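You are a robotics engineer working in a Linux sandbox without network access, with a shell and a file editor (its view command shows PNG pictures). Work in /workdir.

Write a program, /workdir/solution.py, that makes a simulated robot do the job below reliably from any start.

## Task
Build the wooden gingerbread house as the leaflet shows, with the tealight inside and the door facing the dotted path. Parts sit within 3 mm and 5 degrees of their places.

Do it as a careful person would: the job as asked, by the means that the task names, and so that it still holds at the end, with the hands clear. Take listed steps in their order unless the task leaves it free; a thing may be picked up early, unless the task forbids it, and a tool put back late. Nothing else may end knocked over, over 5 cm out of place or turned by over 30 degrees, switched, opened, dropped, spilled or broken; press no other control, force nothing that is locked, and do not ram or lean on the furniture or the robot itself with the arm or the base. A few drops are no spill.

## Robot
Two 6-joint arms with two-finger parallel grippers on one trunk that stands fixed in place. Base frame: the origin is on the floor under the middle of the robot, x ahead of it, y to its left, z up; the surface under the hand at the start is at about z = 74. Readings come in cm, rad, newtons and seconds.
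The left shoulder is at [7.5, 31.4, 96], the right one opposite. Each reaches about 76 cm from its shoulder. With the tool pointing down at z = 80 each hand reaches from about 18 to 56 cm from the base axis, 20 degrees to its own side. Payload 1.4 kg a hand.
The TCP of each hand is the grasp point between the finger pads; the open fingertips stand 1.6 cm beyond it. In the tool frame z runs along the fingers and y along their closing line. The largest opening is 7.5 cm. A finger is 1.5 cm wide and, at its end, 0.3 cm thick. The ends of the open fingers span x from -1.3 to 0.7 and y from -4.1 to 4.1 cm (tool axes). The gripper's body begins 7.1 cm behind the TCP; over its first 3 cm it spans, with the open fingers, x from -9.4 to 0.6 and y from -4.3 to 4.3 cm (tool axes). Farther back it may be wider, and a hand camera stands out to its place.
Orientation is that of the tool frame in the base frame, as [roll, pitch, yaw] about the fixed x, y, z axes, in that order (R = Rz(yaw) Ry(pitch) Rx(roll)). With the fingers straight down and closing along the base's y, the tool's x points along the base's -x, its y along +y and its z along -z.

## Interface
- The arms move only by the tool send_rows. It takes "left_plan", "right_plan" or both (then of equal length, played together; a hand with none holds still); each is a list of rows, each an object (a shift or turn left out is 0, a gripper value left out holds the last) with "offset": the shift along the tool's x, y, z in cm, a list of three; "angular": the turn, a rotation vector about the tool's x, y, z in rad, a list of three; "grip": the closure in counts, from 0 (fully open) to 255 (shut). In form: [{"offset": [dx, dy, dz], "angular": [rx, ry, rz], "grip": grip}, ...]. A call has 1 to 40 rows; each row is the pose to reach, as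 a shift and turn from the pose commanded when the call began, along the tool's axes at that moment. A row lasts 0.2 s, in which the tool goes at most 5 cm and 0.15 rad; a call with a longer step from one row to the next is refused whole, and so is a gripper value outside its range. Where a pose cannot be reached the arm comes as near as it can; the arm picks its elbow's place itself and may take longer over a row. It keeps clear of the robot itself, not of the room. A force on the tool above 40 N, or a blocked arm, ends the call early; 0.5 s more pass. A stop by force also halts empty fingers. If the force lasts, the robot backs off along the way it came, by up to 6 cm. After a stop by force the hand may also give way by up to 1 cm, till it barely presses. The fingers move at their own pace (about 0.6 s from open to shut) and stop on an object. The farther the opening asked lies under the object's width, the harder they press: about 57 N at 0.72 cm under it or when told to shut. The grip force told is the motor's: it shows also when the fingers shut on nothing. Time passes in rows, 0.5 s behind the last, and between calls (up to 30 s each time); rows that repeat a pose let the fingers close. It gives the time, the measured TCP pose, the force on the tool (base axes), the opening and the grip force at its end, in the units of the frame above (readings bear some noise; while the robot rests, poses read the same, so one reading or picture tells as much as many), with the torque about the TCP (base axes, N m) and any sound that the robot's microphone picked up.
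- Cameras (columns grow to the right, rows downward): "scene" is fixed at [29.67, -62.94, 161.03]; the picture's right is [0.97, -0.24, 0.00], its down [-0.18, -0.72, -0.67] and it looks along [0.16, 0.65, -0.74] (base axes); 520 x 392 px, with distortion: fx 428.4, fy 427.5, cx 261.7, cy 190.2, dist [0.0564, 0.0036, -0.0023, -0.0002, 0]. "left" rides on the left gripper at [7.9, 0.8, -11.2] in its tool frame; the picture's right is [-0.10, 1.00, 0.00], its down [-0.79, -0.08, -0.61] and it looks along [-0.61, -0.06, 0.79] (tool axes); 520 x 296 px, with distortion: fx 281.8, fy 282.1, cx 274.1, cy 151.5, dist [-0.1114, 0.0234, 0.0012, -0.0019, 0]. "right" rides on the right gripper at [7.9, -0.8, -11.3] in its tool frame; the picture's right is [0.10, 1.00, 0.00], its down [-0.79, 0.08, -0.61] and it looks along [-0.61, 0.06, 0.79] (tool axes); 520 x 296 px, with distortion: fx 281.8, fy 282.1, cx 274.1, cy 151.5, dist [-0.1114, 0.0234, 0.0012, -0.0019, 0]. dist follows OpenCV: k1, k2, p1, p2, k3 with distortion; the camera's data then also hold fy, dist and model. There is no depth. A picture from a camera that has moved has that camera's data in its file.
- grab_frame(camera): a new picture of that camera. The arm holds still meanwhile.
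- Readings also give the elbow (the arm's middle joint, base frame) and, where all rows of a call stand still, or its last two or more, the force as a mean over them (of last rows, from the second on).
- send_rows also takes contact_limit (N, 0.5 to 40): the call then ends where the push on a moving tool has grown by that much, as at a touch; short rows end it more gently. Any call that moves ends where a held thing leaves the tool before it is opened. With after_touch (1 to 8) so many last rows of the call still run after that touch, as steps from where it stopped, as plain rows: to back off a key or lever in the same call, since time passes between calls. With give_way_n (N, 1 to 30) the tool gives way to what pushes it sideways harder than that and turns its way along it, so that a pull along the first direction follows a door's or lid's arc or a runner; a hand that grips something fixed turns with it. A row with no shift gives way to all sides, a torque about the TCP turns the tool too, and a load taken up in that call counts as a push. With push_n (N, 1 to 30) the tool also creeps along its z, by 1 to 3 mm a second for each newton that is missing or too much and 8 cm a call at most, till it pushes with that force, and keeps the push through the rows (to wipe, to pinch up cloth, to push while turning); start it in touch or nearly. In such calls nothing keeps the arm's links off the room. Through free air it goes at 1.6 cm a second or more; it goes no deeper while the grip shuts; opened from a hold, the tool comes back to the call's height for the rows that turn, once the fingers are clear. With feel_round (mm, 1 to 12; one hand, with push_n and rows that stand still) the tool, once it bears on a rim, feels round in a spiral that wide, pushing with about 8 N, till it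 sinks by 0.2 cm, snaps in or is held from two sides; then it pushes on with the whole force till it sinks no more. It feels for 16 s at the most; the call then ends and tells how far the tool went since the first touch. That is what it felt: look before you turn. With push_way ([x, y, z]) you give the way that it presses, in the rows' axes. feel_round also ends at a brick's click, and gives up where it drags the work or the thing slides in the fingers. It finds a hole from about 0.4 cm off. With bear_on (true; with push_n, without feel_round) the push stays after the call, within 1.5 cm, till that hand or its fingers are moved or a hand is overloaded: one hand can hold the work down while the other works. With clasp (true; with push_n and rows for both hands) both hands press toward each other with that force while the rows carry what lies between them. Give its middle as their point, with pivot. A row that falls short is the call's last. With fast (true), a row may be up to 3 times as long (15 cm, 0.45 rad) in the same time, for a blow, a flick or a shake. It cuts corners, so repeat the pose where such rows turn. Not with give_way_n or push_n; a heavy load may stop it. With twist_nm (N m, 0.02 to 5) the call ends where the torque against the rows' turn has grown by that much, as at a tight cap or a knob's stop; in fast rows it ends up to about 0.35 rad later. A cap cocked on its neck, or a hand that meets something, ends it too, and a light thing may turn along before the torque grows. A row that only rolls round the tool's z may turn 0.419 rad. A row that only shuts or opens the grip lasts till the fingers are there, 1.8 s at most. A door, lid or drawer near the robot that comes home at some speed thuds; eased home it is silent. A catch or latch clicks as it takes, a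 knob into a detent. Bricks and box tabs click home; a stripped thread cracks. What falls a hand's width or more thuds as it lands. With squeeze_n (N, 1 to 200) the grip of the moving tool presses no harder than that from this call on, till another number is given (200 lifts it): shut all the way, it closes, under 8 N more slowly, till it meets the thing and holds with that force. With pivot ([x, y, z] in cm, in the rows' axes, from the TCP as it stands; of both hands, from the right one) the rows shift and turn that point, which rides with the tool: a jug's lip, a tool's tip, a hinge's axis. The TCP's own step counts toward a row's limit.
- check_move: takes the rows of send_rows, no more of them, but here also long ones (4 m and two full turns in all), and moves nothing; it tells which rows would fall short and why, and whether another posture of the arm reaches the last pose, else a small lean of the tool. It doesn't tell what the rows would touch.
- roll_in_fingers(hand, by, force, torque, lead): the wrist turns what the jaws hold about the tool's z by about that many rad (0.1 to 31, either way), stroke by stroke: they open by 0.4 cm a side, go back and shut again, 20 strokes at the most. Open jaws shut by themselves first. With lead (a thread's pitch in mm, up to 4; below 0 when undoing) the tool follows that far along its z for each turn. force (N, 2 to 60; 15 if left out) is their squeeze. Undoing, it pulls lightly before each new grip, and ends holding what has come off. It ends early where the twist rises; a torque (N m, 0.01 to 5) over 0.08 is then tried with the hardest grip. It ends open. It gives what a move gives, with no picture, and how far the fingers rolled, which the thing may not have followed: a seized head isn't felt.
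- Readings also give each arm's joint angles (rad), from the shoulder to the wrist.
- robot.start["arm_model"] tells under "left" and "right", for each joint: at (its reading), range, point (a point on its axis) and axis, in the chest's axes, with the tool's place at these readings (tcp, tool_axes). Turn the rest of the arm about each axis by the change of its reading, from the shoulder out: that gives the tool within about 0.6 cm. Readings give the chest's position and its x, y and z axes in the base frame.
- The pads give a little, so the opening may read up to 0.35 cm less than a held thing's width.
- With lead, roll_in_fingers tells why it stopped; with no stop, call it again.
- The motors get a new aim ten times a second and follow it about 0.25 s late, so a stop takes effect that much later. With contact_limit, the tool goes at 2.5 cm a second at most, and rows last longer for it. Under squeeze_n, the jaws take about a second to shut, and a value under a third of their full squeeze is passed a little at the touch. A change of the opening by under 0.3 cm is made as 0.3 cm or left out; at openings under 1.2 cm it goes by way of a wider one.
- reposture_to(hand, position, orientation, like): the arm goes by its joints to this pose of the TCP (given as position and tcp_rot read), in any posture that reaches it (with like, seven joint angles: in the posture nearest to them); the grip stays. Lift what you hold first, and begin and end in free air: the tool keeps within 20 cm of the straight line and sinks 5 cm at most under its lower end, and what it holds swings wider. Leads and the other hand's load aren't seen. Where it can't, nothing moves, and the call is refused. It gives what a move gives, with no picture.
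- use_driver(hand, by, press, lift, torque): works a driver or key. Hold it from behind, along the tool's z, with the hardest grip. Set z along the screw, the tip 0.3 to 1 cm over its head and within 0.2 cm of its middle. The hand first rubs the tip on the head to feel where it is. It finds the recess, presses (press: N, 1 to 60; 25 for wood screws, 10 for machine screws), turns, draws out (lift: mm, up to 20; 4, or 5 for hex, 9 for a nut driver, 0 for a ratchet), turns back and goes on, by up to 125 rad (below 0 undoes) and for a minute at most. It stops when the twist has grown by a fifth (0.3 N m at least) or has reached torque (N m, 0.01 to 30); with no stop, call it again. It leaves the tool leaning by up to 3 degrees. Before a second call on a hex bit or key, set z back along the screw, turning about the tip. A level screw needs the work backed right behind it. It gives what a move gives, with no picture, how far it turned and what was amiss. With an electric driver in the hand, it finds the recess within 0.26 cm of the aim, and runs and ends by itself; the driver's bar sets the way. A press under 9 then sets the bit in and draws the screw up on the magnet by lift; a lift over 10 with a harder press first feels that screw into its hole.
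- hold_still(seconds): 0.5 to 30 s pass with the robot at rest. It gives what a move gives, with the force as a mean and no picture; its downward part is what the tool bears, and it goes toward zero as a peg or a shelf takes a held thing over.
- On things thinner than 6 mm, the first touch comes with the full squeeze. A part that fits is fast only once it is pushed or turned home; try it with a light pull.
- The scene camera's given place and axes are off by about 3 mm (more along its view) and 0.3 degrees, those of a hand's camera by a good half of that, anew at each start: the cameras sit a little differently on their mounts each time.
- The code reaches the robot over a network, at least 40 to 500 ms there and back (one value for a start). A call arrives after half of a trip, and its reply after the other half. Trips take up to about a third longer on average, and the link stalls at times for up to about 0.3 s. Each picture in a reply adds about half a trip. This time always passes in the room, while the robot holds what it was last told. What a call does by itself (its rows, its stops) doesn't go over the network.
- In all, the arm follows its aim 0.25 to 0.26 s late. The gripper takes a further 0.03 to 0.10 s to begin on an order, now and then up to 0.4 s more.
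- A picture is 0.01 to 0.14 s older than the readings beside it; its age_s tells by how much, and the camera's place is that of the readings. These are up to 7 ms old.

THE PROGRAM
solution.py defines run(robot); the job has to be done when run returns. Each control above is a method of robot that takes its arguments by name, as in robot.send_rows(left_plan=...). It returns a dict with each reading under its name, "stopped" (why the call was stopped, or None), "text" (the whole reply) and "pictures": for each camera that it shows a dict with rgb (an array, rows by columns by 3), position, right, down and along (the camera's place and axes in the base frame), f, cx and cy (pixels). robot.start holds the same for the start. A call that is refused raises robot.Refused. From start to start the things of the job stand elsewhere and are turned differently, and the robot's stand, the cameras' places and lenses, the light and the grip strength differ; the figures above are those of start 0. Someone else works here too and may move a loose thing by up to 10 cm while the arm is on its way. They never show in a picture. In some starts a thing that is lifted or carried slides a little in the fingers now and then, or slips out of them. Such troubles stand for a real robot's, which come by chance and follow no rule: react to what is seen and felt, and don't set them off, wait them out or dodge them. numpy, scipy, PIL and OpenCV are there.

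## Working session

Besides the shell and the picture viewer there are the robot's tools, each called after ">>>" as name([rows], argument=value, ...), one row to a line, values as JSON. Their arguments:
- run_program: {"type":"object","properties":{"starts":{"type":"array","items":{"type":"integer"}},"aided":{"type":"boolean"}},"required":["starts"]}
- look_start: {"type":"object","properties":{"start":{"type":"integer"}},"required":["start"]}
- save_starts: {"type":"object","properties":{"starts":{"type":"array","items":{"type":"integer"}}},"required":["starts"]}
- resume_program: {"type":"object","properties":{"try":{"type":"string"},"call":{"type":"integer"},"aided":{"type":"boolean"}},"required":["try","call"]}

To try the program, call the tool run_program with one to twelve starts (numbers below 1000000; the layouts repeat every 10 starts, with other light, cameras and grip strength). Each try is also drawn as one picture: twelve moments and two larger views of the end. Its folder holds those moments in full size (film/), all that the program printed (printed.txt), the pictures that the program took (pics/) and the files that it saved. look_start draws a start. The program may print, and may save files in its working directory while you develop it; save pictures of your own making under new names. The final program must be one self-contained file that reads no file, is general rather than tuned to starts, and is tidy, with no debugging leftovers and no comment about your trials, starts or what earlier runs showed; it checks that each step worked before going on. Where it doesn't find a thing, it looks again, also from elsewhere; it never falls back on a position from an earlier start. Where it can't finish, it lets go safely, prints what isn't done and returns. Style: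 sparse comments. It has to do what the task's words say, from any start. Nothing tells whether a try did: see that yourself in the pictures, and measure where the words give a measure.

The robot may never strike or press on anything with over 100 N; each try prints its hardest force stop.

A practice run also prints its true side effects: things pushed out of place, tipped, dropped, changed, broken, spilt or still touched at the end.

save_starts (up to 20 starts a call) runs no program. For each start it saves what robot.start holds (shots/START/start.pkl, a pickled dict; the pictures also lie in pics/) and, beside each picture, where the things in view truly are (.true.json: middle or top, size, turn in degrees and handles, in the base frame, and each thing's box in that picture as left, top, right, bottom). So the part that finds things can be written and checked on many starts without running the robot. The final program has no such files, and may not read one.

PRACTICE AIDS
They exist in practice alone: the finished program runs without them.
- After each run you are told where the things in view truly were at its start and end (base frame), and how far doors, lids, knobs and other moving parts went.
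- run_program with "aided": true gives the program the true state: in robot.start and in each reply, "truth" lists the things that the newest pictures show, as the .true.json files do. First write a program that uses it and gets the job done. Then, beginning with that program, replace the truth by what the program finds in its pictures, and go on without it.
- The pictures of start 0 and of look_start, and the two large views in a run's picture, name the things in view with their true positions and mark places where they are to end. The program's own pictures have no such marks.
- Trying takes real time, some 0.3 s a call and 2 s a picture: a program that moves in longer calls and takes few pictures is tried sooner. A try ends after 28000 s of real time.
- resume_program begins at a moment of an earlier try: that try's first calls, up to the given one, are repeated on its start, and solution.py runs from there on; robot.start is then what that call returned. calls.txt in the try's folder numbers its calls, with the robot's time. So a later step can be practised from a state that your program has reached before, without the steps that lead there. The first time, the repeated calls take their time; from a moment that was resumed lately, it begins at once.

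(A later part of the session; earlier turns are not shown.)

```bash
cd /workdir && cat src/f_arm.py src/g_plan.py
```

```text
# ---------------------------------------------------------------- moving one arm

class Trouble(Exception):
    """A step did not work."""


def eased(count):
    t = np.arange(1, count + 1) / count
    return (t * t * (3 - 2 * t) + t) / 2


def camera_pose(picture):
    R = np.transpose([picture['right'], picture['down'], picture['along']])
    return pose(Rotation.from_matrix(R).as_matrix(), picture['position'])


class Arm:
    """Moves by joint readings, leads the joints' friction, and learns where the hand truly is."""

    FRICTION = np.array([.008, .025, .014, .014, .013, .013])
    SCATTER = np.array([.0014, .0025, .004, .004, .0027, .0025])
    STIFFNESS = np.array([80, 80, 90, 30, 15, 15])
    # Errors of the readings: six joint zeros, a shift of the arm, the first joint's play, a passing error at the hand.
    LASTING = np.r_[np.full(6, .035), np.full(3, 1.), .0012] ** 2
    PASSING = np.r_[np.full(3, .08), np.full(3, .004)] ** 2
    DRIFT = np.r_[np.full(6, .0003), np.full(3, .015), .0001, np.zeros(6)] ** 2

    def __init__(self, robot, side):
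        self.robot, self.side, self.linkage = robot, side, Linkage(robot.start, side)
        self.outward = np.sign(self.linkage.foot[1])
        self.drag, self.sag = self.FRICTION.copy(), np.array([0, 0, -.003, -.001, 0, 0])
        self.bias, self.doubt = np.r_[np.zeros(9), .0012, np.zeros(6)], np.diag(np.r_[self.LASTING, self.PASSING])
        self.q, self.slack, self.tool = None, 0, Frame(np.eye(4))
        self.held = self.way_out = None
        self.read(robot.start)
        self.mount = Frame(inv(self.reading) @ camera_pose(robot.start['pictures'][side]))
        self.links = {k: np.c_[np.linspace(first, 1, count)[:, None] * self.linkage.links[k], np.full(count, 4.5)]
                      for k, first, count in ((1, .6, 3), (2, .25, 5), (3, .25, 2))}
        self.links[3] = np.vstack([self.links[3], [(x, 0, self.linkage.links[3][2], 3.3) for x in (4, 8)]])
        cube = .8 * np.array(list(itertools.product(SIDES, repeat=3)))
        self.hulls = {k: [Block((link[:, None, :3] + link[:, None, 3:] * cube).reshape(-1, 3), DARK)]
                      for k, link in self.links.items()}
        usual = self.slopes(self.post(0, 33, 92, 0))[:3]
        gain = self.doubt @ usual.T @ np.linalg.inv(usual @ self.doubt @ usual.T + .8 ** 2 * np.eye(3))
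        self.doubt -= gain @ usual @ self.doubt
        self.anchor()

    def read(self, reply):
        q = np.array(reply[self.side + '_joint angles'])[JOINTS]
        self.reading = pose(Rotation.from_euler('xyz', reply[self.side + '_tcp_rot']).as_matrix(),
                            reply[self.side + '_position'])
        if self.q is not None:
            self.slack = np.clip(self.slack + (self.q[0] - q[0]) / self.play, -1, 1)
            kept = np.exp(-norm(q - self.q) / .3)
            fade = np.r_[np.ones(10), np.full(6, kept)]
            self.bias *= fade
            self.doubt *= np.outer(fade, fade)
            self.doubt[10:, 10:] += np.diag(self.PASSING * (1 - kept ** 2))
        self.q, self.width, self.reply = q, reply[self.side + '_width'], reply
        self.tool.T = self.T

    def anchor(self):
        """Sets the commanded pose, which a stop leaves unknown, to where the hand is."""
        self.aim = self.q
        T = self.linkage.tool(self.aim)
        angles = Rotation.from_matrix(T[:3, :3]).as_euler('xyz')
        with contextlib.suppress(self.robot.Refused):
            self.read(self.robot.reposture_to(hand=self.side, position=T[:3, 3].tolist(), orientation=angles.tolist(),
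                                              like=list(self.reply[self.side + '_joint angles'])))

    @property
    def T(self):
        return self.pose_at(self.q)

    @property
    def play(self):
        return max(self.bias[9], .0002)

    def zeros(self):
        return self.bias[:6] + np.r_[self.slack * self.play, np.zeros(5)]

    def pose_at(self, q):
        return shift(*self.bias[6:9]) @ self.linkage.tool(q + self.zeros()) @ nudged(np.eye(4), self.bias[10:])

    def joints_for(self, T):
        return self.linkage.joints(shift(*-self.bias[6:9]) @ T @ inv(nudged(np.eye(4), self.bias[10:]))) - self.zeros()

    def post(self, swing, reach, height, pitch, roll=0, twist=0):
        """Joint readings for a pose that is given about the shoulder, mirrored for the right arm."""
        spot = shift(*self.linkage.foot[:2]) @ spin(EZ, self.outward * swing) @ shift(reach, 0, height)
        return self.joints_for(spot @ aimed(0, pitch, self.outward * roll, self.outward * twist))

    def ease(self, q):
        """How far, in rad, the joints stay from their limits and the elbow from being straight."""
        low, high = self.linkage.range.T
        room = np.minimum(np.minimum(q - low, high - q).min(-1) - .05, (q[..., 2] - .5) / 2)
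        return np.where(np.isnan(room), -1, room)

    def slopes(self, q):
        """How the errors of the readings shift and turn the hand, in its own axes."""
        back = np.kron(np.eye(2), self.pose_at(q)[:3, :3].T)
        J = back @ self.linkage.slopes(q + self.zeros())
        return np.c_[J, back[:, :3], self.slack * J[:, 0], np.eye(6)]

    def expect(self):
        H = self.slopes(self.q)
        self.tool.T = self.T
        self.tool.loosen(H @ self.doubt @ H.T + np.diag(self.PASSING / 4))

    def learn(self):
        gain = self.doubt @ self.slopes(self.q).T @ self.tool.stiff
        self.bias += gain @ self.tool.moved()
        self.doubt -= gain @ (np.linalg.inv(self.tool.stiff) - self.tool.cover) @ gain.T
        self.doubt += np.diag(self.DRIFT)

    def balls(self, q, width, laden=True):
        """Centres and radii of balls that fill the hand, the links and what is held."""
        hand, T = hand_balls(width, self.mount.T), self.pose_at(q)
        if self.held and laden:
            points = apply(self.held.frame.T, filling(self.held.solids))
            hand = np.vstack([hand, np.c_[points, np.full(len(points), .05)]])
        places, turns = self.linkage.frames(q + self.zeros())
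        centres = [hand[:, :3] @ np.swapaxes(T[..., :3, :3], -1, -2) + T[..., None, :3, 3]]
        centres += [link[:, :3] @ np.swapaxes(turns[k], -1, -2) + places[k][..., None, :] + self.bias[6:9]
                    for k, link in self.links.items()]
        return np.concatenate(centres, -2), np.vstack([hand, *self.links.values()])[:, 3]

    def bodies(self, q=None):
        """The arm, to hide things in pictures and to be kept clear of."""
        q, tool = (self.q, self.tool) if q is None else (q, Frame(self.pose_at(q)))
        places, turns = self.linkage.frames(q + self.zeros())
        hidden = dict(tracked=False, margin=1.5)
        bodies = [Body(WRIST, tool, **hidden)]
        bodies += [Body(self.hulls[k], Frame(pose(turns[k], places[k] + self.bias[6:9])), **hidden) for k in self.links]
        for side, finger, knuckle in zip(SIDES, FINGERS, KNUCKLES):
            bodies.append(Body(finger + knuckle, tool, Frame(shift(y=side * self.width / 2)), **hidden))
        return bodies

    def find_mount(self, pictures):
        """Fits the camera's place on the hand to the outlines of the open fingers."""
        bodies = [Body(WRIST, Frame(np.eye(4)), tracked=False)]
        for side, finger, knuckle in zip(SIDES, FINGERS, KNUCKLES):
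            slider = Frame(shift(y=side * self.width / 2))
            bodies += [Body(finger, slider), Body(knuckle, slider, tracked=False)]
        self.mount.loosen((.17, .17, .3, .2, .2, .2), self.mount.prior)
        fit([View(picture, self.mount) for picture in pictures], bodies)
        self.mount.loosen(None, self.mount.prior)

    def send(self, aims, **row):
        path = [self.aim]
        for aim in aims:
            step = gap(*self.linkage.tool(np.array([aim, path[-1]])))
            path += list(np.linspace(path[-1], aim, int(max(norm(step[:3]) / 4.5, norm(step[3:]) / .14)) + 2)[1:])
        for first in range(1, len(path), 40):
            piece = np.array(path[first:first + 40])
            rows = [dict(offset=T[:3, 3].tolist(), angular=turn_of(T).tolist(), **row)
                    for T in inv(self.linkage.tool(self.aim)) @ self.linkage.tool(piece)]
            try:
                self.read(self.robot.send_rows(**{self.side + '_plan': rows}))
            except self.robot.Refused as refusal:
                raise Trouble(f'{self.side} arm: {refusal}') from refusal
            self.aim = piece[-1]
            if self.reply['stopped'] or any('out of reach' in key for key in self.reply):
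                why = self.reply['stopped'] or 'the move fell short'
                self.anchor()
                raise Trouble(f'{self.side} arm: {why}')
            if self.has_lost():
                raise Trouble(f'the {self.held.name} slipped out')

    def has_lost(self):
        return self.held and self.width < .4 * PINCH[self.held.name][1]

    def follow(self, path, free=True):
        """Leads each joint along the path by its friction, then lets it rest in the middle of that band."""
        path = np.vstack([self.q, path])
        steps = np.diff(path, axis=0)
        way = np.sign(steps) * (abs(steps).sum(0) > .001)
        path[1:, 0] += (abs(way[:, 0]) * self.slack + way[:, 0]) * self.play
        lead = self.sag + way * self.drag
        aims = path[1:] + lead
        self.send([path[0] + lead[0], *aims, aims[-1], aims[-1], path[-1] + self.sag])
        if free:
            short = np.clip(path[-1] - self.q, -.012, .012) * abs(way[-1])
            self.drag = np.clip(self.drag + .35 * short * way[-1], .4 * self.FRICTION, 1.7 * self.FRICTION)
            self.sag = np.clip(self.sag + .15 * short, -.6 * self.FRICTION, .6 * self.FRICTION)

    def travel(self, stops, pace=3.):
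        """Goes by its joints through these joint readings, at so many cm a row."""
        if all(abs(q - self.q).max() < .03 for q in stops):
            return
        path = [self.q]
        for q in stops:
            step = gap(self.pose_at(q), self.pose_at(path[-1]))
            count = int(max(norm(step[:3]), 30 * norm(step[3:])) / pace) + 5
            path += list(path[-1] + (q - path[-1]) * eased(count)[:, None])
        self.follow(path[1:])

    def slide(self, goal, pace=.6, free=True):
        """Goes in a straight line, as well as the joints allow."""
        T = self.T
        step = gap(goal, T)
        count = int(max(norm(step[:3]), 20 * norm(step[3:])) / pace) + 3
        path = self.joints_for(np.array([nudged(T, step * t) for t in eased(count)]))
        path = path[np.isfinite(path).all(1)]
        if not len(path):
            raise Trouble(f'{self.side} arm: too far')
        self.follow(np.clip(path, *(self.linkage.range + (.02, -.02)).T), free)

    def motion(self, point):
        """How each joint shifts and turns a point that rides with the hand."""
        J = self.linkage.slopes(self.q + self.zeros())
        J[:3] -= skew(point - self.T[:3, 3]) @ J[3:]
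        return J

    def dip(self, point, way):
        """The joint step that takes a point 1 cm along the way with the fewest joints, and its drift aside."""
        J = self.motion(point)[:3] * [abs(way[2]) < .95, 1, 0, 0, 0, 0]
        step = np.linalg.pinv(J) @ way
        step /= way @ J @ step
        return step, J @ step - way

    def turn_by(self, step, free=True):
        count = int(abs(step).max() / .008) + 4
        self.follow(np.linspace(self.q, self.q + step, count + 1)[1:], free)

    def press(self, point, force):
        """Loads each soft joint by its share of a force, in newtons, at a point of the hand; then eases off."""
        lead = force @ self.motion(point)[:3] / 100 / self.STIFFNESS
        lead[:2] += np.clip(lead[:2], -self.drag[:2], self.drag[:2])
        self.send([self.q + self.sag + min(row / 4, 1) * lead for row in range(1, 7)])
        self.send([self.q + self.sag])

    def nudge(self, riding, goal, tolerance, free=True):
        """Brings a pose that rides with the hand to the goal. Each joint that moves adds some scatter,
        so only those move that are worth it; tolerance is in the goal's axes, in cm and degrees."""
        scale = np.kron(np.eye(2), goal[:3, :3].T) / sizes(tolerance)[:, None]
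        J, wish = scale @ self.motion(riding[:3, 3]), scale @ gap(goal, riding)
        scatter = (self.SCATTER * norm(J, axis=0)) ** 2
        choices = []
        for moving in np.array(list(itertools.product((0, 1), repeat=6))):
            A = J * moving
            step = np.linalg.solve(A.T @ A + 60 * np.eye(6), A.T @ wish)
            choices.append((norm(wish - A @ step) ** 2 + 60 * step @ step + scatter @ moving, step))
        step = min(choices, key=lambda choice: choice[0])[1]
        if not step.any():
            return False
        if self.ease(self.q + step) < min(-.06, self.ease(self.q) - .01):
            raise Trouble(f'{self.side} arm: too far')
        self.turn_by(step, free)
        return True

    def reach(self, riding, goal, tolerance, free=True):
        """Brings a pose, given in the tool's axes, to the goal as well as the readings tell."""
        if (abs(offset(goal, self.T @ riding)) > sizes([.5, .5, .5, 4, 4, 4])).any():
            self.slide(goal @ inv(riding), free=free)
        for _ in range(3):
            if within(goal, self.T @ riding, tolerance, .6) or not self.nudge(self.T @ riding, goal, tolerance, free):
                break

    def withdraw(self):
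        way_out, self.way_out = self.way_out, None
        if way_out is not None:
            self.slide(way_out, pace=.5, free=False)

    def release(self):
        width, self.held, self.way_out = opening(self.held.name), None, self.T @ shift(z=-BACK_OFF)
        self.jaws(width)
        self.withdraw()

    def jaws(self, width):
        if abs(width - self.width) > .2:
            self.send([self.aim] * 3, grip=int(np.clip(round(255 * (1 - width / 7.5)), 0, 255)))


# ---------------------------------------------------------------- planning grips and ways

TABLE = 74.
ROUND = ('tealight', 'chimney', 'fir', 'lamp post')
WALLS = ('side wall', 'window gable', 'door gable')
RIDGE = FLOOR + APEX + .15
# The leaflet's order: part, its place on the base, and how deep it goes down along its own z.
STEPS = [('tealight', shift(z=FLOOR), .55),
         *(('side wall', shift(side * HALF_WIDTH, 0, FLOOR) @ spin(EZ, 90), 6) for side in SIDES),
         ('window gable', shift(0, HALF_LENGTH, FLOOR), 6), ('door gable', shift(0, -HALF_LENGTH, FLOOR), 6),
         *(('roof panel', shift(z=FLOOR + APEX) @ spin(EZ, yaw) @ spin(EY, SLOPE) @ shift(4.58), 1.1)
           for yaw in (0, 180)),
         ('ridge bar', shift(z=RIDGE), 1.55), ('chimney', shift(z=RIDGE + 1.05), 1.4),
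         ('lamp post', shift(*LAMP_PEG, FLOOR), 1.25), *(('fir', shift(*at, FLOOR), 1.25) for at in FIR_PEGS)]
# Where the fingertips end on each part, and how wide it is there.
PINCH = {'tealight': (.75, 3.75), 'side wall': (3.8, .6), 'window gable': (10.7, .58), 'door gable': (10.7, .58),
         'roof panel': (.8, 1.85), 'ridge bar': (1.25, .96), 'chimney': (1.3, 2.58), 'fir': (1.2, 3.2),
         'lamp post': (.55, 2.2)}
BACK_OFF, NO_MARGIN = 3.5, -.3


def opening(name):
    return PINCH[name][1] + 1.6


def period(name):
    """The least turn about its z, in degrees, that leaves a part as it was."""
    return 15 if name in ROUND else 360 if name == 'roof panel' else 180


class Grips:
    """The ways to hold a part. Those of one family differ only by a symmetry of the part."""

    def __init__(self, name):
        low = PINCH[name][0]
        pitches, yaws, places, tips = range(0, 56, 5), range(0, 360, 15), [0], [0]
        if name == 'side wall':
            pitches, yaws, places, tips = range(10, 61, 5), (90, 270), (-1.5, 0, 1.5), range(-8, 9, 2)
        elif name in WALLS:
            pitches, yaws = range(0, 76, 3), (90, 270)
        options = list(itertools.product(pitches, yaws, places, tips))
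        families = [(pitch, yaw % period(name), place) for pitch, yaw, place, tip in options]
        self.family = np.unique(families, axis=0, return_inverse=True)[1].ravel()
        held, taken, cost = [], [], []
        for pitch, yaw, place, tip in options:
            height = low + .25 * np.cos(pitch * DEG) + .4 * np.sin(pitch * DEG)
            held.append(spin(EZ, yaw - 90 * (name == 'side wall')) @ shift(place, 0, height)
                        @ aimed(0, pitch) @ shift(-.15, 0, -1.35))
            # A wall can lean a little in its slot, to meet a hand that is at the end of its reach.
            taken.append(spin(EX, tip) @ held[-1])
            cost.append(.002 * pitch + .05 * abs(place) + .04 * abs(tip))
        self.held, self.taken, self.cost = np.array(held), np.array(taken), np.array(cost)

    def pair(self, first, second):
        """The best grip of the first scores with the best of its family among the second."""
        least = np.minimum(first[:, None], second)
        total = least + .1 * (first[:, None] + second) - self.cost[:, None]
        total[(self.family[:, None] != self.family) | (least < .6 * NO_MARGIN)] = -np.inf
        return total.max(), self.taken[total.max(1).argmax()]


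def pinched(name, T):
    """A part's pose in the hand, once the fingers have centred and squared it."""
    across = T[:3, :3] @ T[1, :3].round() if name in WALLS else unit(EY - T[1, 2] * T[:3, 2])
    point = apply(T, (0, 0, PINCH[name][0] + .5))
    return shift(*point * (1, 0, 1)) @ pose(turn(np.cross(across, EY))) @ shift(*-point) @ T


def filling(solids):
    """Points all through the boxes round these solids."""
    grids = [itertools.product(*(np.linspace(a, b, int(b - a) + 2)
                                 for a, b in zip(solid.corners.min(0), solid.corners.max(0)))) for solid in solids]
    return np.array(list(itertools.chain(*grids)))


def clearances(centres, radii, bodies, enough=2.5):
    """How far each ball stays from the table and the bodies."""
    shape = centres.shape[:-1]
    centres, radii = centres.reshape(-1, 3), np.broadcast_to(radii, shape).ravel()
    room = np.minimum(centres[:, 2] - TABLE - radii, enough)

    def around(corners, points, reach):
        low, high = corners.min(0), corners.max(0)
        return (abs(points - (low + high) / 2) - (high - low) / 2).max(1) < reach

    for body in bodies:
        near = np.flatnonzero(around(body.corners(), centres, radii + body.margin + enough))
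        local, size = apply(inv(body.T), centres[near]), radii[near] + body.margin
        for solid in body.solids if len(near) else ():
            close = around(solid.corners, local, size + room[near])
            room[near[close]] = np.minimum(room[near[close]], solid.distance(local[close]) - size[close])
    return room.reshape(shape)


def roominess(arm, q, width, bodies):
    """Clearance as a share of what is wanted: little at the fingertips, more toward the wrist."""
    centres, radii = arm.balls(q, width, laden=False)
    tips = apply(inv(arm.T), arm.balls(arm.q, width, laden=False)[0]) - (0, 0, 1.6)
    wanted = np.minimum(.2 + .08 * np.hypot(tips[:, 0], tips[:, 2]), 1.6)
    return (clearances(centres, radii, bodies) / wanted).min(-1)


def grip_scores(arm, name, tools, lift, bodies):
    """Rates tool poses at a part, with the way in and the lift; below zero the margins are used up."""
    raised = tools.copy()
    raised[:, :3, 3] += lift
    q = arm.joints_for(np.array([tools, tools @ shift(z=-BACK_OFF / 2), tools @ shift(z=-BACK_OFF), raised]))
    score = np.minimum(arm.ease(q).min(0) / .15, 1)
    fine = score > NO_MARGIN
    if fine.any() and bodies:
        least = np.minimum(score[fine], roominess(arm, q[:, fine], opening(name), bodies).min(0) + NO_MARGIN)
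        score[fine] = least + .1 * score[fine] * (least > 0)
    return score


def tucked(arm, swing):
    """The readings of an arm that is drawn in and up."""
    return arm.post(swing, 27, 102, 5)


def route(arm, goal, bodies, wanted=2.):
    """The shortest clear way to these readings through some likely stops, or None."""
    ends = np.array([arm.q, goal])
    balls, radii = arm.balls(ends, arm.width)
    tight = clearances(balls, radii, bodies)

    def clear(path):
        centres = arm.balls(path, arm.width)[0]
        # Near both ends the way need be no wider than they are.
        beyond = np.maximum(norm(centres - balls[:, None], axis=-1) - 4, 0)
        allowed = (np.minimum(.7 * tight, tight)[:, None] - .1 + .2 * beyond).min(0)
        return (clearances(centres, radii, bodies) >= np.minimum(allowed, wanted)).all(-1)

    stops = []
    for q in ends:
        T, swing = arm.pose_at(q), heading(arm.linkage.frames(q)[1][0])
        near = [shift(*apply(spin(EZ, swing), (ahead, 0, rise))) @ T for rise in (4, 9, 15, 22) for ahead in (0, -8, 4)]
        stops += [*arm.joints_for(np.array(near + [T @ shift(z=-6)])), tucked(arm, arm.outward * swing)]
        stops += list(q + chance.normal(size=(12, 6)) * .2)
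    stops = np.array(stops)[arm.ease(np.array(stops)) > -.02]
    stops = np.vstack([ends, stops[clear(stops)]])
    tips = arm.pose_at(stops)[:, :3, 3]
    costs = norm(tips[:, None] - tips, axis=2) + 10 * norm(stops[:, None] - stops, axis=2) + 4

    @functools.cache
    def passable(a, b):
        return clear(np.linspace(stops[a], stops[b], int(costs[a, b] / 2))).all()

    for _ in range(400):
        way, onward = [0], dijkstra(costs, indices=1, return_predecessors=True)[1]
        while way[-1] != 1:
            if onward[way[-1]] < 0:
                return None
            way.append(onward[way[-1]])
        blocked = next((leg for leg in zip(way, way[1:]) if not passable(*leg)), None)
        if blocked is None:
            return list(stops[way[1:]])
        costs[blocked] = costs[blocked[::-1]] = 0
    return None
```

```bash
cd /workdir && cat src/h_find.py src/i_see.py; cat dev/hook.py dev/e0.py dev/er.py dev/sum.sh dev/lg.sh dev/build.py
```

```text
# ---------------------------------------------------------------- finding things

SIGHT = pose(np.transpose([EY, EZ, EX]))
WORKPLACE = (24, -48), (80, 58)


def on_table(spots):
    """Poses from rows of x, y and heading."""
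    T = np.tile(np.eye(4), (len(spots), 1, 1))
    T[:, :3, :3], T[:, :2, 3], T[:, 2, 3] = about(EZ, spots[:, 2]), spots[:, :2], TABLE
    return T


def spot_of(T):
    return np.array([[*T[:2, 3], heading(T) * DEG]])


class Backdrop:
    """A picture's colours, measured against the cloth, and where no known body shows in it."""

    def __init__(self, view, bodies):
        self.view, self.camera = view, view.T
        owner = draw(view.lens, view.T, [(body.solids, body.T) for body in bodies])[2][::Lens.FINE, ::Lens.FINE]
        free = cv2.erode(np.float32(owner < 0), np.ones((5, 5)), borderValue=0)
        table = np.mgrid[30:66:2, -40:50:2, TABLE:TABLE + 1].reshape(3, -1).T
        seen = sampled(np.dstack([view.rgb, free]), view.pixels(table)[None])[0]
        cloth = np.median(seen[seen[:, 3] > .5, :3], 0) if (seen[:, 3] > .5).sum() > 20 else CLOTH
        self.layers = np.dstack([shades(cv2.GaussianBlur(view.rgb, (0, 0), .7) * np.float32(CLOTH) / cloth), free])


def shades(rgb):
    return (np.log(rgb + 25) @ np.array([[.3, 1.1, .5], [.3, -1.1, .5], [.3, 0, -1]])).astype(np.float32)


class Search:
    """Looks for a group of shapes by the colours at points on them and on the cloth around."""

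    LENS = Lens(dict(rgb=np.empty((64, 64)), f=160, fy=160, cx=31.5, cy=31.5, dist=np.zeros(5)))

    def __init__(self, pieces, is_round=False):
        corners = np.vstack([apply(T, solid.corners) for solids, T in pieces for solid in solids])
        self.pieces, self.is_round, self.middle = pieces, is_round, (corners.min(0) + corners.max(0)) / 2
        self.radius = norm(corners - self.middle, axis=1).max()
        self.pattern = functools.cache(self.pattern)

    def pattern(self, azimuth, slope):
        halo = .45 + .06 * self.radius
        far = 5.2 * (self.radius + halo)
        camera = shift(*self.middle) @ spin(EZ, azimuth) @ spin(EY, slope) @ shift(-far) @ SIGHT
        colour, depth, owner = draw(self.LENS, camera, self.pieces)
        scale = 320 / far
        near = cv2.erode(depth, cv2.getStructuringElement(cv2.MORPH_ELLIPSE, (2 * int(halo * scale) + 1,) * 2))
        colour = shades(cv2.GaussianBlur(colour, (0, 0), .15 * scale))
        telling = (norm(colour - cv2.GaussianBlur(colour, (0, 0), scale), axis=2) + .08) * (near < 1e3)
        some = np.random.default_rng(0).choice(telling.size, 500, p=telling.ravel() / telling.sum(dtype=float))
        points = self.LENS.grid.reshape(3, -1).T[some] * np.where(owner < 0, near, depth).ravel()[some, None]
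        return apply(camera, points), colour.reshape(-1, 3)[some]

    def compare(self, backdrop, spots, count=500):
        poses = on_table(spots)
        way = poses[:, :3, :3] @ self.middle + poses[:, :3, 3] - backdrop.camera[:3, 3]
        azimuth = np.arctan2(way[:, 1], way[:, 0])
        if self.is_round:
            poses[:, :3, :3] = about(EZ, azimuth)
        azimuth = 0 * azimuth if self.is_round else azimuth - spots[:, 2]
        slope = np.arcsin(-way[:, 2] / norm(way, axis=1))
        kinds = (np.round(azimuth / DEG / 20) % 18 * 10 + np.round(slope / DEG / 12)).astype(int)
        poses, results = (inv(backdrop.camera) @ poses).astype(np.float32), np.zeros((2, len(spots)))
        for kind in np.unique(kinds):
            points, wanted = (part[:count] for part in self.pattern(kind // 10 * 20, kind % 10 * 12))
            for mine in np.array_split(np.flatnonzero(kinds == kind), (kinds == kind).sum() // 20000 + 1):
                seen = points.astype(np.float32) @ poses[mine, :3, :3].swapaxes(1, 2) + poses[mine, None, :3, 3]
                seen = sampled(backdrop.layers, backdrop.view.lens.pixels(seen))
                results[:, mine] = agreement(seen[..., :3], wanted, seen[..., 3:])
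        return results

    def scores(self, backdrop, spots, count=500):
        alike, shown = self.compare(backdrop, spots, count)
        return alike * np.interp(shown, (.3, .55, 1), (0, .9, 1))

    def best(self, backdrop, region, most=3):
        """The likeliest poses on the table within the region's corners, each with its score."""
        step = np.array([.5, .5, 7]) if self.is_round else np.array([1, 1, min(1.6 / self.radius, .25)])
        spots = np.mgrid[region[0][0]:region[1][0]:step[0], region[0][1]:region[1][1]:step[1],
                         0:2 * np.pi:step[2]].reshape(3, -1).T
        middles = backdrop.view.pixels(np.c_[spots[:, :2], np.full(len(spots), TABLE + self.middle[2])])
        spots = spots[(abs(middles / backdrop.view.lens.size[::-1] - .5) < .5).all(1)]
        if not len(spots):
            return []
        spots = spots[np.argsort(-self.scores(backdrop, spots, 40))[:2500]]
        spots, found, rng = spots[np.argsort(-self.scores(backdrop, spots, 200))], [], np.random.default_rng(0)
        while len(spots) and len(found) < 2 * most + 2:
            spot = spots[0]
            spots = spots[(norm(spots[:, :2] - spot[:2], axis=1) > 2) | (np.cos(spots[:, 2] - spot[2]) < .8)]
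            for size in (.6, .3, .12):
                tries = np.vstack([spot, spot + size * step * rng.normal(size=(60, 3))])
                scores = self.scores(backdrop, tries)
                spot = tries[scores.argmax()]
            found.append((scores.max(), on_table(spot[None])[0]))
        return sorted(found, key=lambda pair: -pair[0])[:most]


def agreement(seen, wanted, free):
    """How alike in pattern and contrast the free samples are, and what share of them is free."""
    total = free.sum(1, keepdims=True) + 1e-3
    a, b = (colours - (colours * free).sum(1, keepdims=True) / total for colours in (seen, wanted))
    ab, aa, bb = ((x * y * free).sum((1, 2)) + 1e-6 for x, y in ((a, b), (a, a), (b, b)))
    return ab / (aa * bb) ** .25 / np.sqrt((aa + bb) / 2), total[:, 0, 0] / free.shape[1]


# ---------------------------------------------------------------- keeping track of the kit

KIT = ['base', 'holder', 'roof panel', 'roof panel', 'tealight', 'lamp post', 'fir', 'fir', 'ridge bar', 'chimney']
SLOTS = [('side wall', -5.8, -2.4), ('side wall', 5.8, -2.4), ('door gable', -5.8, 2.4), ('window gable', 5.8, 2.4)]
# How far a piece may be from where it is expected, in cm and degrees along its own axes.
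ON_TABLE, IN_HOLDER = np.array([(.15, .15, .002, .01, .01, 1), (.3, .06, .02, 3, .3, 1)])
IN_HAND, IN_PLACE = np.array([(.1, .1, .1, 1, 1, 1), (.1, .1, .08, 1.2, 1.2, 1)])
SLIP = (.5, .03, .5, .7, 7, .7)


class Thing(Body):
    """A piece of the kit: on the table, in the holder, in a hand or on the base."""

    def __init__(self, name):
        self.name, self.frame, self.depth, self.origin = name, Frame(np.eye(4)), 0, None
        super().__init__(SHAPES[name], self.frame)
        self.put(None, ON_TABLE)

    def put(self, under, play, home=None):
        self.frame.T = self.T if under is None else inv(under.T) @ self.T
        self.chain = (self.frame,) if under is None else (under, self.frame)
        self.play, self.home = play * [1, 1, 1, 1, 1, .01 if self.name in ROUND else 1], home

    def lay(self, play):
        self.put(None, play)
        self.frame.T = on_table(spot_of(self.T))[0]


def share(things):
    return sum(thing.matched for thing in things) / max(sum(thing.edges for thing in things), 1)


class Room:
    """Where the arms and the pieces are, as the pictures tell."""

    def __init__(self, robot):
        self.robot, self.built, self.minded = robot, [], None
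        self.arms = {side: Arm(robot, side) for side in ('left', 'right')}
        self.things = [Thing(name) for name in KIT]
        self.lost, (self.base, self.holder) = list(self.things), self.things[:2]
        for name, x, y in SLOTS:
            wall = Thing(name)
            wall.frame.T = wall.origin = shift(x, y, .8)
            wall.put(self.holder.frame, IN_HOLDER, wall.origin)
            self.things.append(wall)

    def all(self, *names):
        return [thing for thing in self.things if thing.name in names]

    def riders(self, *carriers):
        return [thing for thing in self.things if any(carrier.frame in thing.chain for carrier in carriers)]

    def other(self, arm):
        return next(other for other in self.arms.values() if other is not arm)

    def fixed(self, *left_out):
        shelf = Body([SHELF], Frame(np.eye(4)), tracked=False, margin=1.5)
        return [thing for thing in self.things if thing not in left_out] + [shelf]

    def bodies(self, *left_out):
        arms = [body for arm in self.arms.values() for body in arm.bodies()]
        return self.fixed(*self.riders(*self.lost, *left_out)) + arms

    def view(self, arm):
        """A picture, taken once the hand has come to rest."""
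        for _ in range(4):
            picture = self.robot.grab_frame(camera=arm.side)['pictures'][arm.side]
            if within(arm.reading @ arm.mount.prior, camera_pose(picture), (.14, .14, .14, .35, .35, .35)):
                break
            arm.read(self.robot.hold_still(seconds=.5))
        return View(picture, arm.tool, arm.mount)

    def look(self, *arms):
        """Updates all poses from new pictures; a change that spoils the plan is trouble."""
        before = {thing: thing.T for thing in self.things if len(thing.chain) == 1 and thing not in self.lost}
        self.study([self.view(arm) for arm in arms])
        for thing, T in before.items() if self.minded else ():
            if norm(gap(thing.T, T)[:3]) > 1.5 or thing in self.lost and self.minded in self.riders(thing):
                raise Trouble(f'the {thing.name} has moved')

    def study(self, views):
        for thing in self.things:
            thing.frame.loosen(thing.play, thing.home)
        for arm in self.arms.values():
            arm.expect()
        for view in views:
            if np.trace(view.chain[0].cover[:3, :3]) > .25 ** 2:
                hunt([view], self.bodies(), view.chain[0])
        fit(views, self.bodies())
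        for arm in self.arms.values():
            if arm.held:
                self.follow_slip(views, arm.held)
        self.lost += [thing for thing in self.things if thing not in self.lost and self.gone(views, thing)]
        for thing in [thing for thing in self.things if thing in self.lost]:
            if self.seek(views, thing):
                self.lost.remove(thing)
        self.sort_gables(views)
        for arm in self.arms.values():
            arm.learn()

    def backup(self):
        """Returns a call that undoes all changes of pose from now on."""
        items = self.things + [thing.frame for thing in self.things] + [arm.tool for arm in self.arms.values()]
        saved = [(item, dict(vars(item))) for item in items]
        return lambda: [vars(item).update(values) for item, values in saved]

    def follow_slip(self, views, part):
        undo, before, back = self.backup(), part.matched, inv(part.frame.T)
        carry = np.kron(np.eye(2), back[:3, :3])
        carry[:3, 3:] = skew(back[:3, 3]) @ back[:3, :3]
        part.frame.loosen(carry @ np.diag(sizes(SLIP) ** 2) @ carry.T)
        hunt(views, self.bodies(), part.frame)
        if not within(part.frame.prior, part.frame.T, 1.5 * IN_HAND):
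            part.frame.loosen(2 * part.play)
            fit(views, self.bodies())
        if part.matched < 1.1 * before + 10:
            undo()

    def sort_gables(self, views):
        pair = self.all(*WALLS[1:])
        edges, before = sum(gable.edges for gable in pair), share(pair)
        if all(gable in self.riders(self.holder) for gable in pair) and edges > 150 and before < .8:
            undo = self.backup()
            for gable, slot in zip(pair, [gable.origin for gable in pair[::-1]]):
                gable.origin = gable.home = gable.frame.T = slot
                gable.frame.loosen(gable.play)
            fit(views, self.bodies())
            if share(pair) < before + .12:
                undo()

    def search(self, thing):
        return Search([(rider.solids, inv(thing.T) @ rider.T) for rider in self.riders(thing)], thing.name in ROUND)

    def gone(self, views, thing):
        """Whether a thing on the table is plainly missing from its place."""
        group = self.riders(thing)
        edges = sum(rider.edges for rider in group)
        if len(thing.chain) > 1 or edges < 25 or share(group) > .7:
            return False
        search = self.search(thing)
        alike, shown = np.hstack([search.compare(Backdrop(view, self.bodies(thing)), spot_of(thing.T))
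                                  for view in views])
        if (shown > .55).any() and alike[shown > .55].max() < .6:
            return True
        return edges > 50 and share(group) < .3

    def seek(self, views, thing):
        """Searches the pictures for a lost thing; a likely place has to stand a fit."""
        search, group, undo, found = self.search(thing), self.riders(thing), self.backup(), []
        for view in views:
            for score, T in search.best(Backdrop(view, self.bodies()), WORKPLACE):
                if score > (.42 if thing is self.base else .6):
                    thing.frame.T = T
                    thing.frame.loosen(thing.play * [10, 10, 1, 1, 1, 5])
                    fit(views, self.bodies() + group, ((10, 6), (5, 3), (3, 2)))
                    score = search.scores(Backdrop(view, self.bodies()), spot_of(thing.T))[0]
                    if score > .6 and score + share(group) / 2 > .97:
                        found.append((score + share(group), self.backup()))
                    undo()
        if found:
            max(found, key=lambda pair: pair[0])[1]()
        return bool(found)


# ================================================================ development only
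import pickle, time, traceback, os, sys
np.set_printoptions(precision=2, suppress=True, linewidth=200)
LOG = open('log.txt', 'w', buffering=1)
T0 = time.time()
def say(*a): print('%5.0f c%-4d' % (time.time() - T0, PROXY.count if PROXY else 0), *a, file=LOG)
PROXY = None
SNAPS = open('snaps.pkl', 'wb')
class Proxy:
    def __init__(s, robot): s.robot, s.count, s.start, s.Refused, s.truth, s.pics = robot, 0, robot.start, robot.Refused, {}, []
    def __getattr__(s, name):
        def call(**k):
            s.count += 1
            r = getattr(s.robot, name)(**k)
            if name == 'grab_frame':
                c = k['camera']; s.pics.append((s.count, c, {a: b for a, b in r['pictures'][c].items() if a != 'rgb'})); s.last_truth = r.get('truth')
            elif r.get('stopped') or any('out of reach' in x for x in r): say('STOP', name, r.get('stopped'), [x for x in r if 'out of reach' in x])
            extra = [x for x in r if 'sound' in x or 'heard' in x]
            if extra: say('SOUND', {x: r[x] for x in extra})
            return r
        return call
ARM_KEYS = 'drag sag bias doubt q slack aim width reading way_out'.split()
def snapshot(job):
    frames = {a.tool: a.side for a in job.arms.values()}; frames.update({t.frame: i for i, t in enumerate(job.things)})
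    return pickle.loads(pickle.dumps(dict(
        arms={n: dict({k: getattr(a, k) for k in ARM_KEYS}, tool=a.tool.T, mount=a.mount.T, held=job.things.index(a.held) if a.held else None) for n, a in job.arms.items()},
        things=[dict(name=t.name, T=t.frame.T, under=frames[t.chain[0]] if len(t.chain) > 1 else None, play=t.play, home=t.home, depth=t.depth, origin=t.origin, edges=t.edges, matched=t.matched) for t in job.things],
        built=[job.things.index(t) for t in job.built], lost=[job.things.index(t) for t in job.lost])))
def restore(job, s):
    job.things = [Thing(t['name']) for t in s['things']]; job.base, job.holder = job.things[:2] or (0, 0)
    for t, d in zip(job.things, s['things']):
        u = d['under']; t.play, t.home, t.depth, t.origin, t.frame.T = d['play'], d['home'], d['depth'], d.get('origin'), d['T']
        if u is not None: t.chain = (job.arms[u].tool if isinstance(u, str) else job.things[u].frame, t.frame)
    for n, d in s['arms'].items():
        a = job.arms[n]
        for k in ARM_KEYS: setattr(a, k, d[k].copy() if hasattr(d.get(k), 'copy') else d.get(k))
        if len(a.bias) == 15: a.bias = np.insert(a.bias, 9, .003); a.doubt = np.insert(np.insert(a.doubt, 9, 0, 0), 9, 0, 1); a.doubt[9, 9] = .001 ** 2; a.slack /= .003
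        a.tool.T, a.mount.T, a.held = d['tool'], d['mount'], None if d['held'] is None else job.things[d['held']]
    job.built, job.lost = [job.things[i] for i in s['built']], [job.things[i] for i in s.get('lost', [])]
def six(v): return '[%s]' % ' '.join(['%.2f' % x for x in v[:3]] + ['%.1f' % (x / DEG) for x in v[3:]])
def wrap(cls, name, before=None, after=None):
    old = getattr(cls, name)
    def new(self, *a, **k):
        x = before(self, *a, **k) if before else None
        r = old(self, *a, **k)
        if after: after(self, x, r, *a, **k)
        return r
    setattr(cls, name, new)
def after_study(job, before, r, views, *a, **k):
    pics = [next(x for x in PROXY.pics[::-1] if job.arms[x[1]].tool is v.chain[0]) for v in views]
    pickle.dump(dict(kind='look', call=PROXY.count, pics=pics, before=before, after=snapshot(job)), SNAPS); SNAPS.flush()
    say('  look', '+'.join(c[0] for n, c, p in pics), ' '.join('%s:%d/%d' % (t.name[:2], t.matched, t.edges) for t in job.things if t.edges > 40 and t not in job.riders(*job.lost)),
        '|', ' '.join(a.side[0] + six(a.tool.moved()) for a in job.arms.values() if any(c == a.side for n, c, p in pics)),
        *['| held' + six(offset(before['things'][job.things.index(a.held)]['T'], a.held.frame.T)) for a in job.arms.values() if a.held], *['LOST ' + t.name for t in job.lost])
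wrap(Room, 'study', lambda job, *a, **k: snapshot(job), after_study)
_within = within
def within(goal, T, tolerance, share=1.):
    r = _within(goal, T, tolerance, share)
    who = sys._getframe(1).f_code.co_name
    if who == 'align' or who == 'sits' and share == 1: say('    ' + who, six(offset(goal, T)), 'ok' if r else '')
    return r
wrap(Job, 'pick', lambda job, arm, part, taken: say('PICK', arm.side, part.name, part.T[:3, 3], 'tool z', (part.T @ taken)[:3, 2]))
wrap(Job, 'place', lambda job, arm, *a: say('PLACE', arm.held.name))
wrap(Job, 'put_back', lambda job, arm, *a: say('!PUT BACK', arm.held.name))
wrap(Job, 'watch', None, lambda job, x, r, arm, *a, **k: say('  watcher', len(r), (job.other(arm).T @ job.other(arm).mount.T)[:3, 3], (job.other(arm).T @ job.other(arm).mount.T)[:3, 2]))
wrap(Arm, 'jaws', None, lambda arm, x, r, w: say('  jaws', arm.side, w, '->', arm.width, arm.reply[arm.side + '_gripper_force']))
wrap(Arm, 'travel', None, lambda arm, x, r, stops, **k: stops and say('  travel', arm.side, len(stops), 'to', arm.T[:3, 3], 'qerr', ((arm.q - stops[-1]) * 1000).round().astype(int)))
wrap(Arm, 'slide', lambda arm, goal, **k: offset(goal, arm.T), lambda arm, x, r, goal, **k: say('    slide', six(x), '->', six(offset(goal, arm.T)), 'F', arm.reply[arm.side + '_force'], 'w', arm.width))
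wrap(Arm, 'turn_by', lambda arm, step, free=True: arm.q, lambda arm, x, r, step, free=True: free or say('    dip', (step[:2] * 1000).round(), '->', ((arm.q - x) * 1000).round(), 'F', arm.reply[arm.side + '_force']))
wrap(Arm, 'press', lambda arm, p, f: arm.q, lambda arm, x, r, p, f: say('    press %.0f' % norm(f), ((arm.q - x) * 1000).round()))
wrap(Job, 'sink', lambda *a: say('  sink'), lambda *a: say('  sunk'))
def after_seat(job, x, r, name, place):
    for a in job.arms.values():
        if a.held and getattr(job, '_told', None) != PROXY.count and PROXY.pics and PROXY.pics[-1][0] == PROXY.count: job._told = PROXY.count; say('    part', six(offset(r, a.held.T)))
wrap(Job, 'seat', None, after_seat)
def after_follow(arm, x, r, path, free=True):
    pickle.dump(dict(kind='move', side=arm.side, call=PROXY.count, free=free, q0=x[0], drag=x[1], sag=x[2], slack=x[3], path=np.array(path), q1=arm.q, aim=arm.aim, force=arm.reply[arm.side + '_force'], held=arm.held.name if arm.held else None), SNAPS)
wrap(Arm, 'follow', lambda arm, *a, **k: (arm.q.copy(), arm.drag.copy(), arm.sag.copy(), arm.slack), after_follow)
wrap(Arm, 'find_mount', None, lambda arm, x, r, p: say('  mount', arm.side, six(arm.mount.moved())))
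wrap(Job, 'relay', lambda job, f, l, least: say('RELAY', least))
wrap(Job, 'begin', lambda job: mark(job, -1))
wrap(Job, 'build', lambda job, *a: mark(job, len(job.built)), lambda job, *a: report(job))
wrap(Job, 'recover', lambda job: pickle.dump(dict(kind='state', call=PROXY.count, after=snapshot(job)), SNAPS))
wrap(Room, 'seek', lambda job, v, t: t.T, lambda job, x, r, v, t: r and say('  %sfound' % '!'[:int(x[2, 3] > 1)], t.name, x[:2, 3], '->', t.T[:2, 3], '%.1f' % heading(t.T)))
wrap(Room, 'gone', None, lambda job, x, r, v, t: r and say('  !gone', t.name, t.matched, t.edges))
wrap(Room, 'follow_slip', lambda job, v, p: (p.frame.T, p.matched), lambda job, x, r, v, p: x[0] is p.frame.T or say('  !slip', six(offset(x[0], p.frame.T)), x[1], '->', p.matched))
wrap(Trouble, '__init__', lambda e, *a: say('!TROUBLE', *a))
def mark(job, step):
    pickle.dump(dict(kind='step', step=step, call=PROXY.count, after=snapshot(job), **({'start': dict(PROXY.start)} if not hasattr(job, '_marked') else {})), SNAPS); SNAPS.flush()
    job._marked = 1; say('STEP', step)
def report(job):
    say('   built', ' '.join(t.name[:2] + six(offset(t.home, t.frame.T)) for t in job.built[-3:]), 'play', [round(a.play * 1e3, 1) for a in job.arms.values()])
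experiment = run
def run(robot):
    global PROXY
    PROXY = Proxy(robot)
    try: experiment(PROXY)
    except Exception: say('!CRASH', traceback.format_exc()); print('crash')
    say('END')
def resumed(robot):
    import base64
    d = pickle.loads(base64.b64decode(RESUME)); start = d['start']
    for p in start['pictures'].values(): p['rgb'] = np.zeros(p['rgb'], np.uint8)
    class Still:
        Refused = robot.Refused
        def reposture_to(s, **k): return start
    still = Still(); still.start = start; robot.start = start
    job = Job(still); job.robot = robot; robot.count = d['call']
    for a in job.arms.values(): a.robot = robot
    restore(job, d['after']); mark(job, -1)
    return job
def experiment(robot):
    job=resumed(robot)
    for step in STEPS[len(job.built):]: job.build(*step)
    job.leave()
#!/bin/bash
# sum.sh RUN : events of every start of a batch
for d in /workdir/runs/$1_*; do echo -n "== ${d##*start} "; grep -E '!|STOP|SOUND|STEP|END' $d/log.txt | grep -v -E 'c[0-9] +!found base|it sank and bears' | awk '{ $1=""; print }' | sed -E 's/ c[0-9]+ STEP (.*)/S\1/; s/!found (.*) \[.*->.*/found \1/; s/!//; s/TROUBLE /T:/' | cut -c1-70 | uniq -f1 | tr '\n' ';' | sed -E 's/(S-?[0-9]+;)+(S[0-9]+;)/\2/g'; echo; done
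#!/bin/bash
# lg.sh RUN_START FROM TO : log lines by call, short
awk -v a=$2 -v b=$3 '{c=substr($2,2)+0; if(c>=a&&c<=b){$1="";print}}' /workdir/runs/$1*/log.txt | sed -E 's/ LOST.*//; s/\b0\././g; s/-0\./-./g' | cut -c1-${4:-230}
"""build.py [experiment.py [RUN CALL]]"""
import sys,glob,pickle,base64
src=''.join(open(f).read() for f in sorted(glob.glob('/workdir/src/*.py')))
if len(sys.argv)>1:
    src+=open('/workdir/dev/hook.py').read()+open(sys.argv[1]).read()
if len(sys.argv)>2:
    recs=[]
    with open(glob.glob(f'/workdir/runs/{sys.argv[2]}*')[0]+'/snaps.pkl','rb') as f:
        try:
            while 1:recs.append(pickle.load(f))
        except EOFError:pass
    start=[r for r in recs if 'start' in r][0]['start'];start.pop('truth',0)
    for p in start['pictures'].values():p['rgb']=p['rgb'].shape
    r=[r for r in recs if r['call']==int(sys.argv[3]) and 'after' in r][-1]
    src+='RESUME=%r\n'%base64.b64encode(pickle.dumps(dict(start=start,after=r['after'],call=r['call'])))
compile(src,'s','exec')
open('/workdir/solution.py','w').write(src)
```

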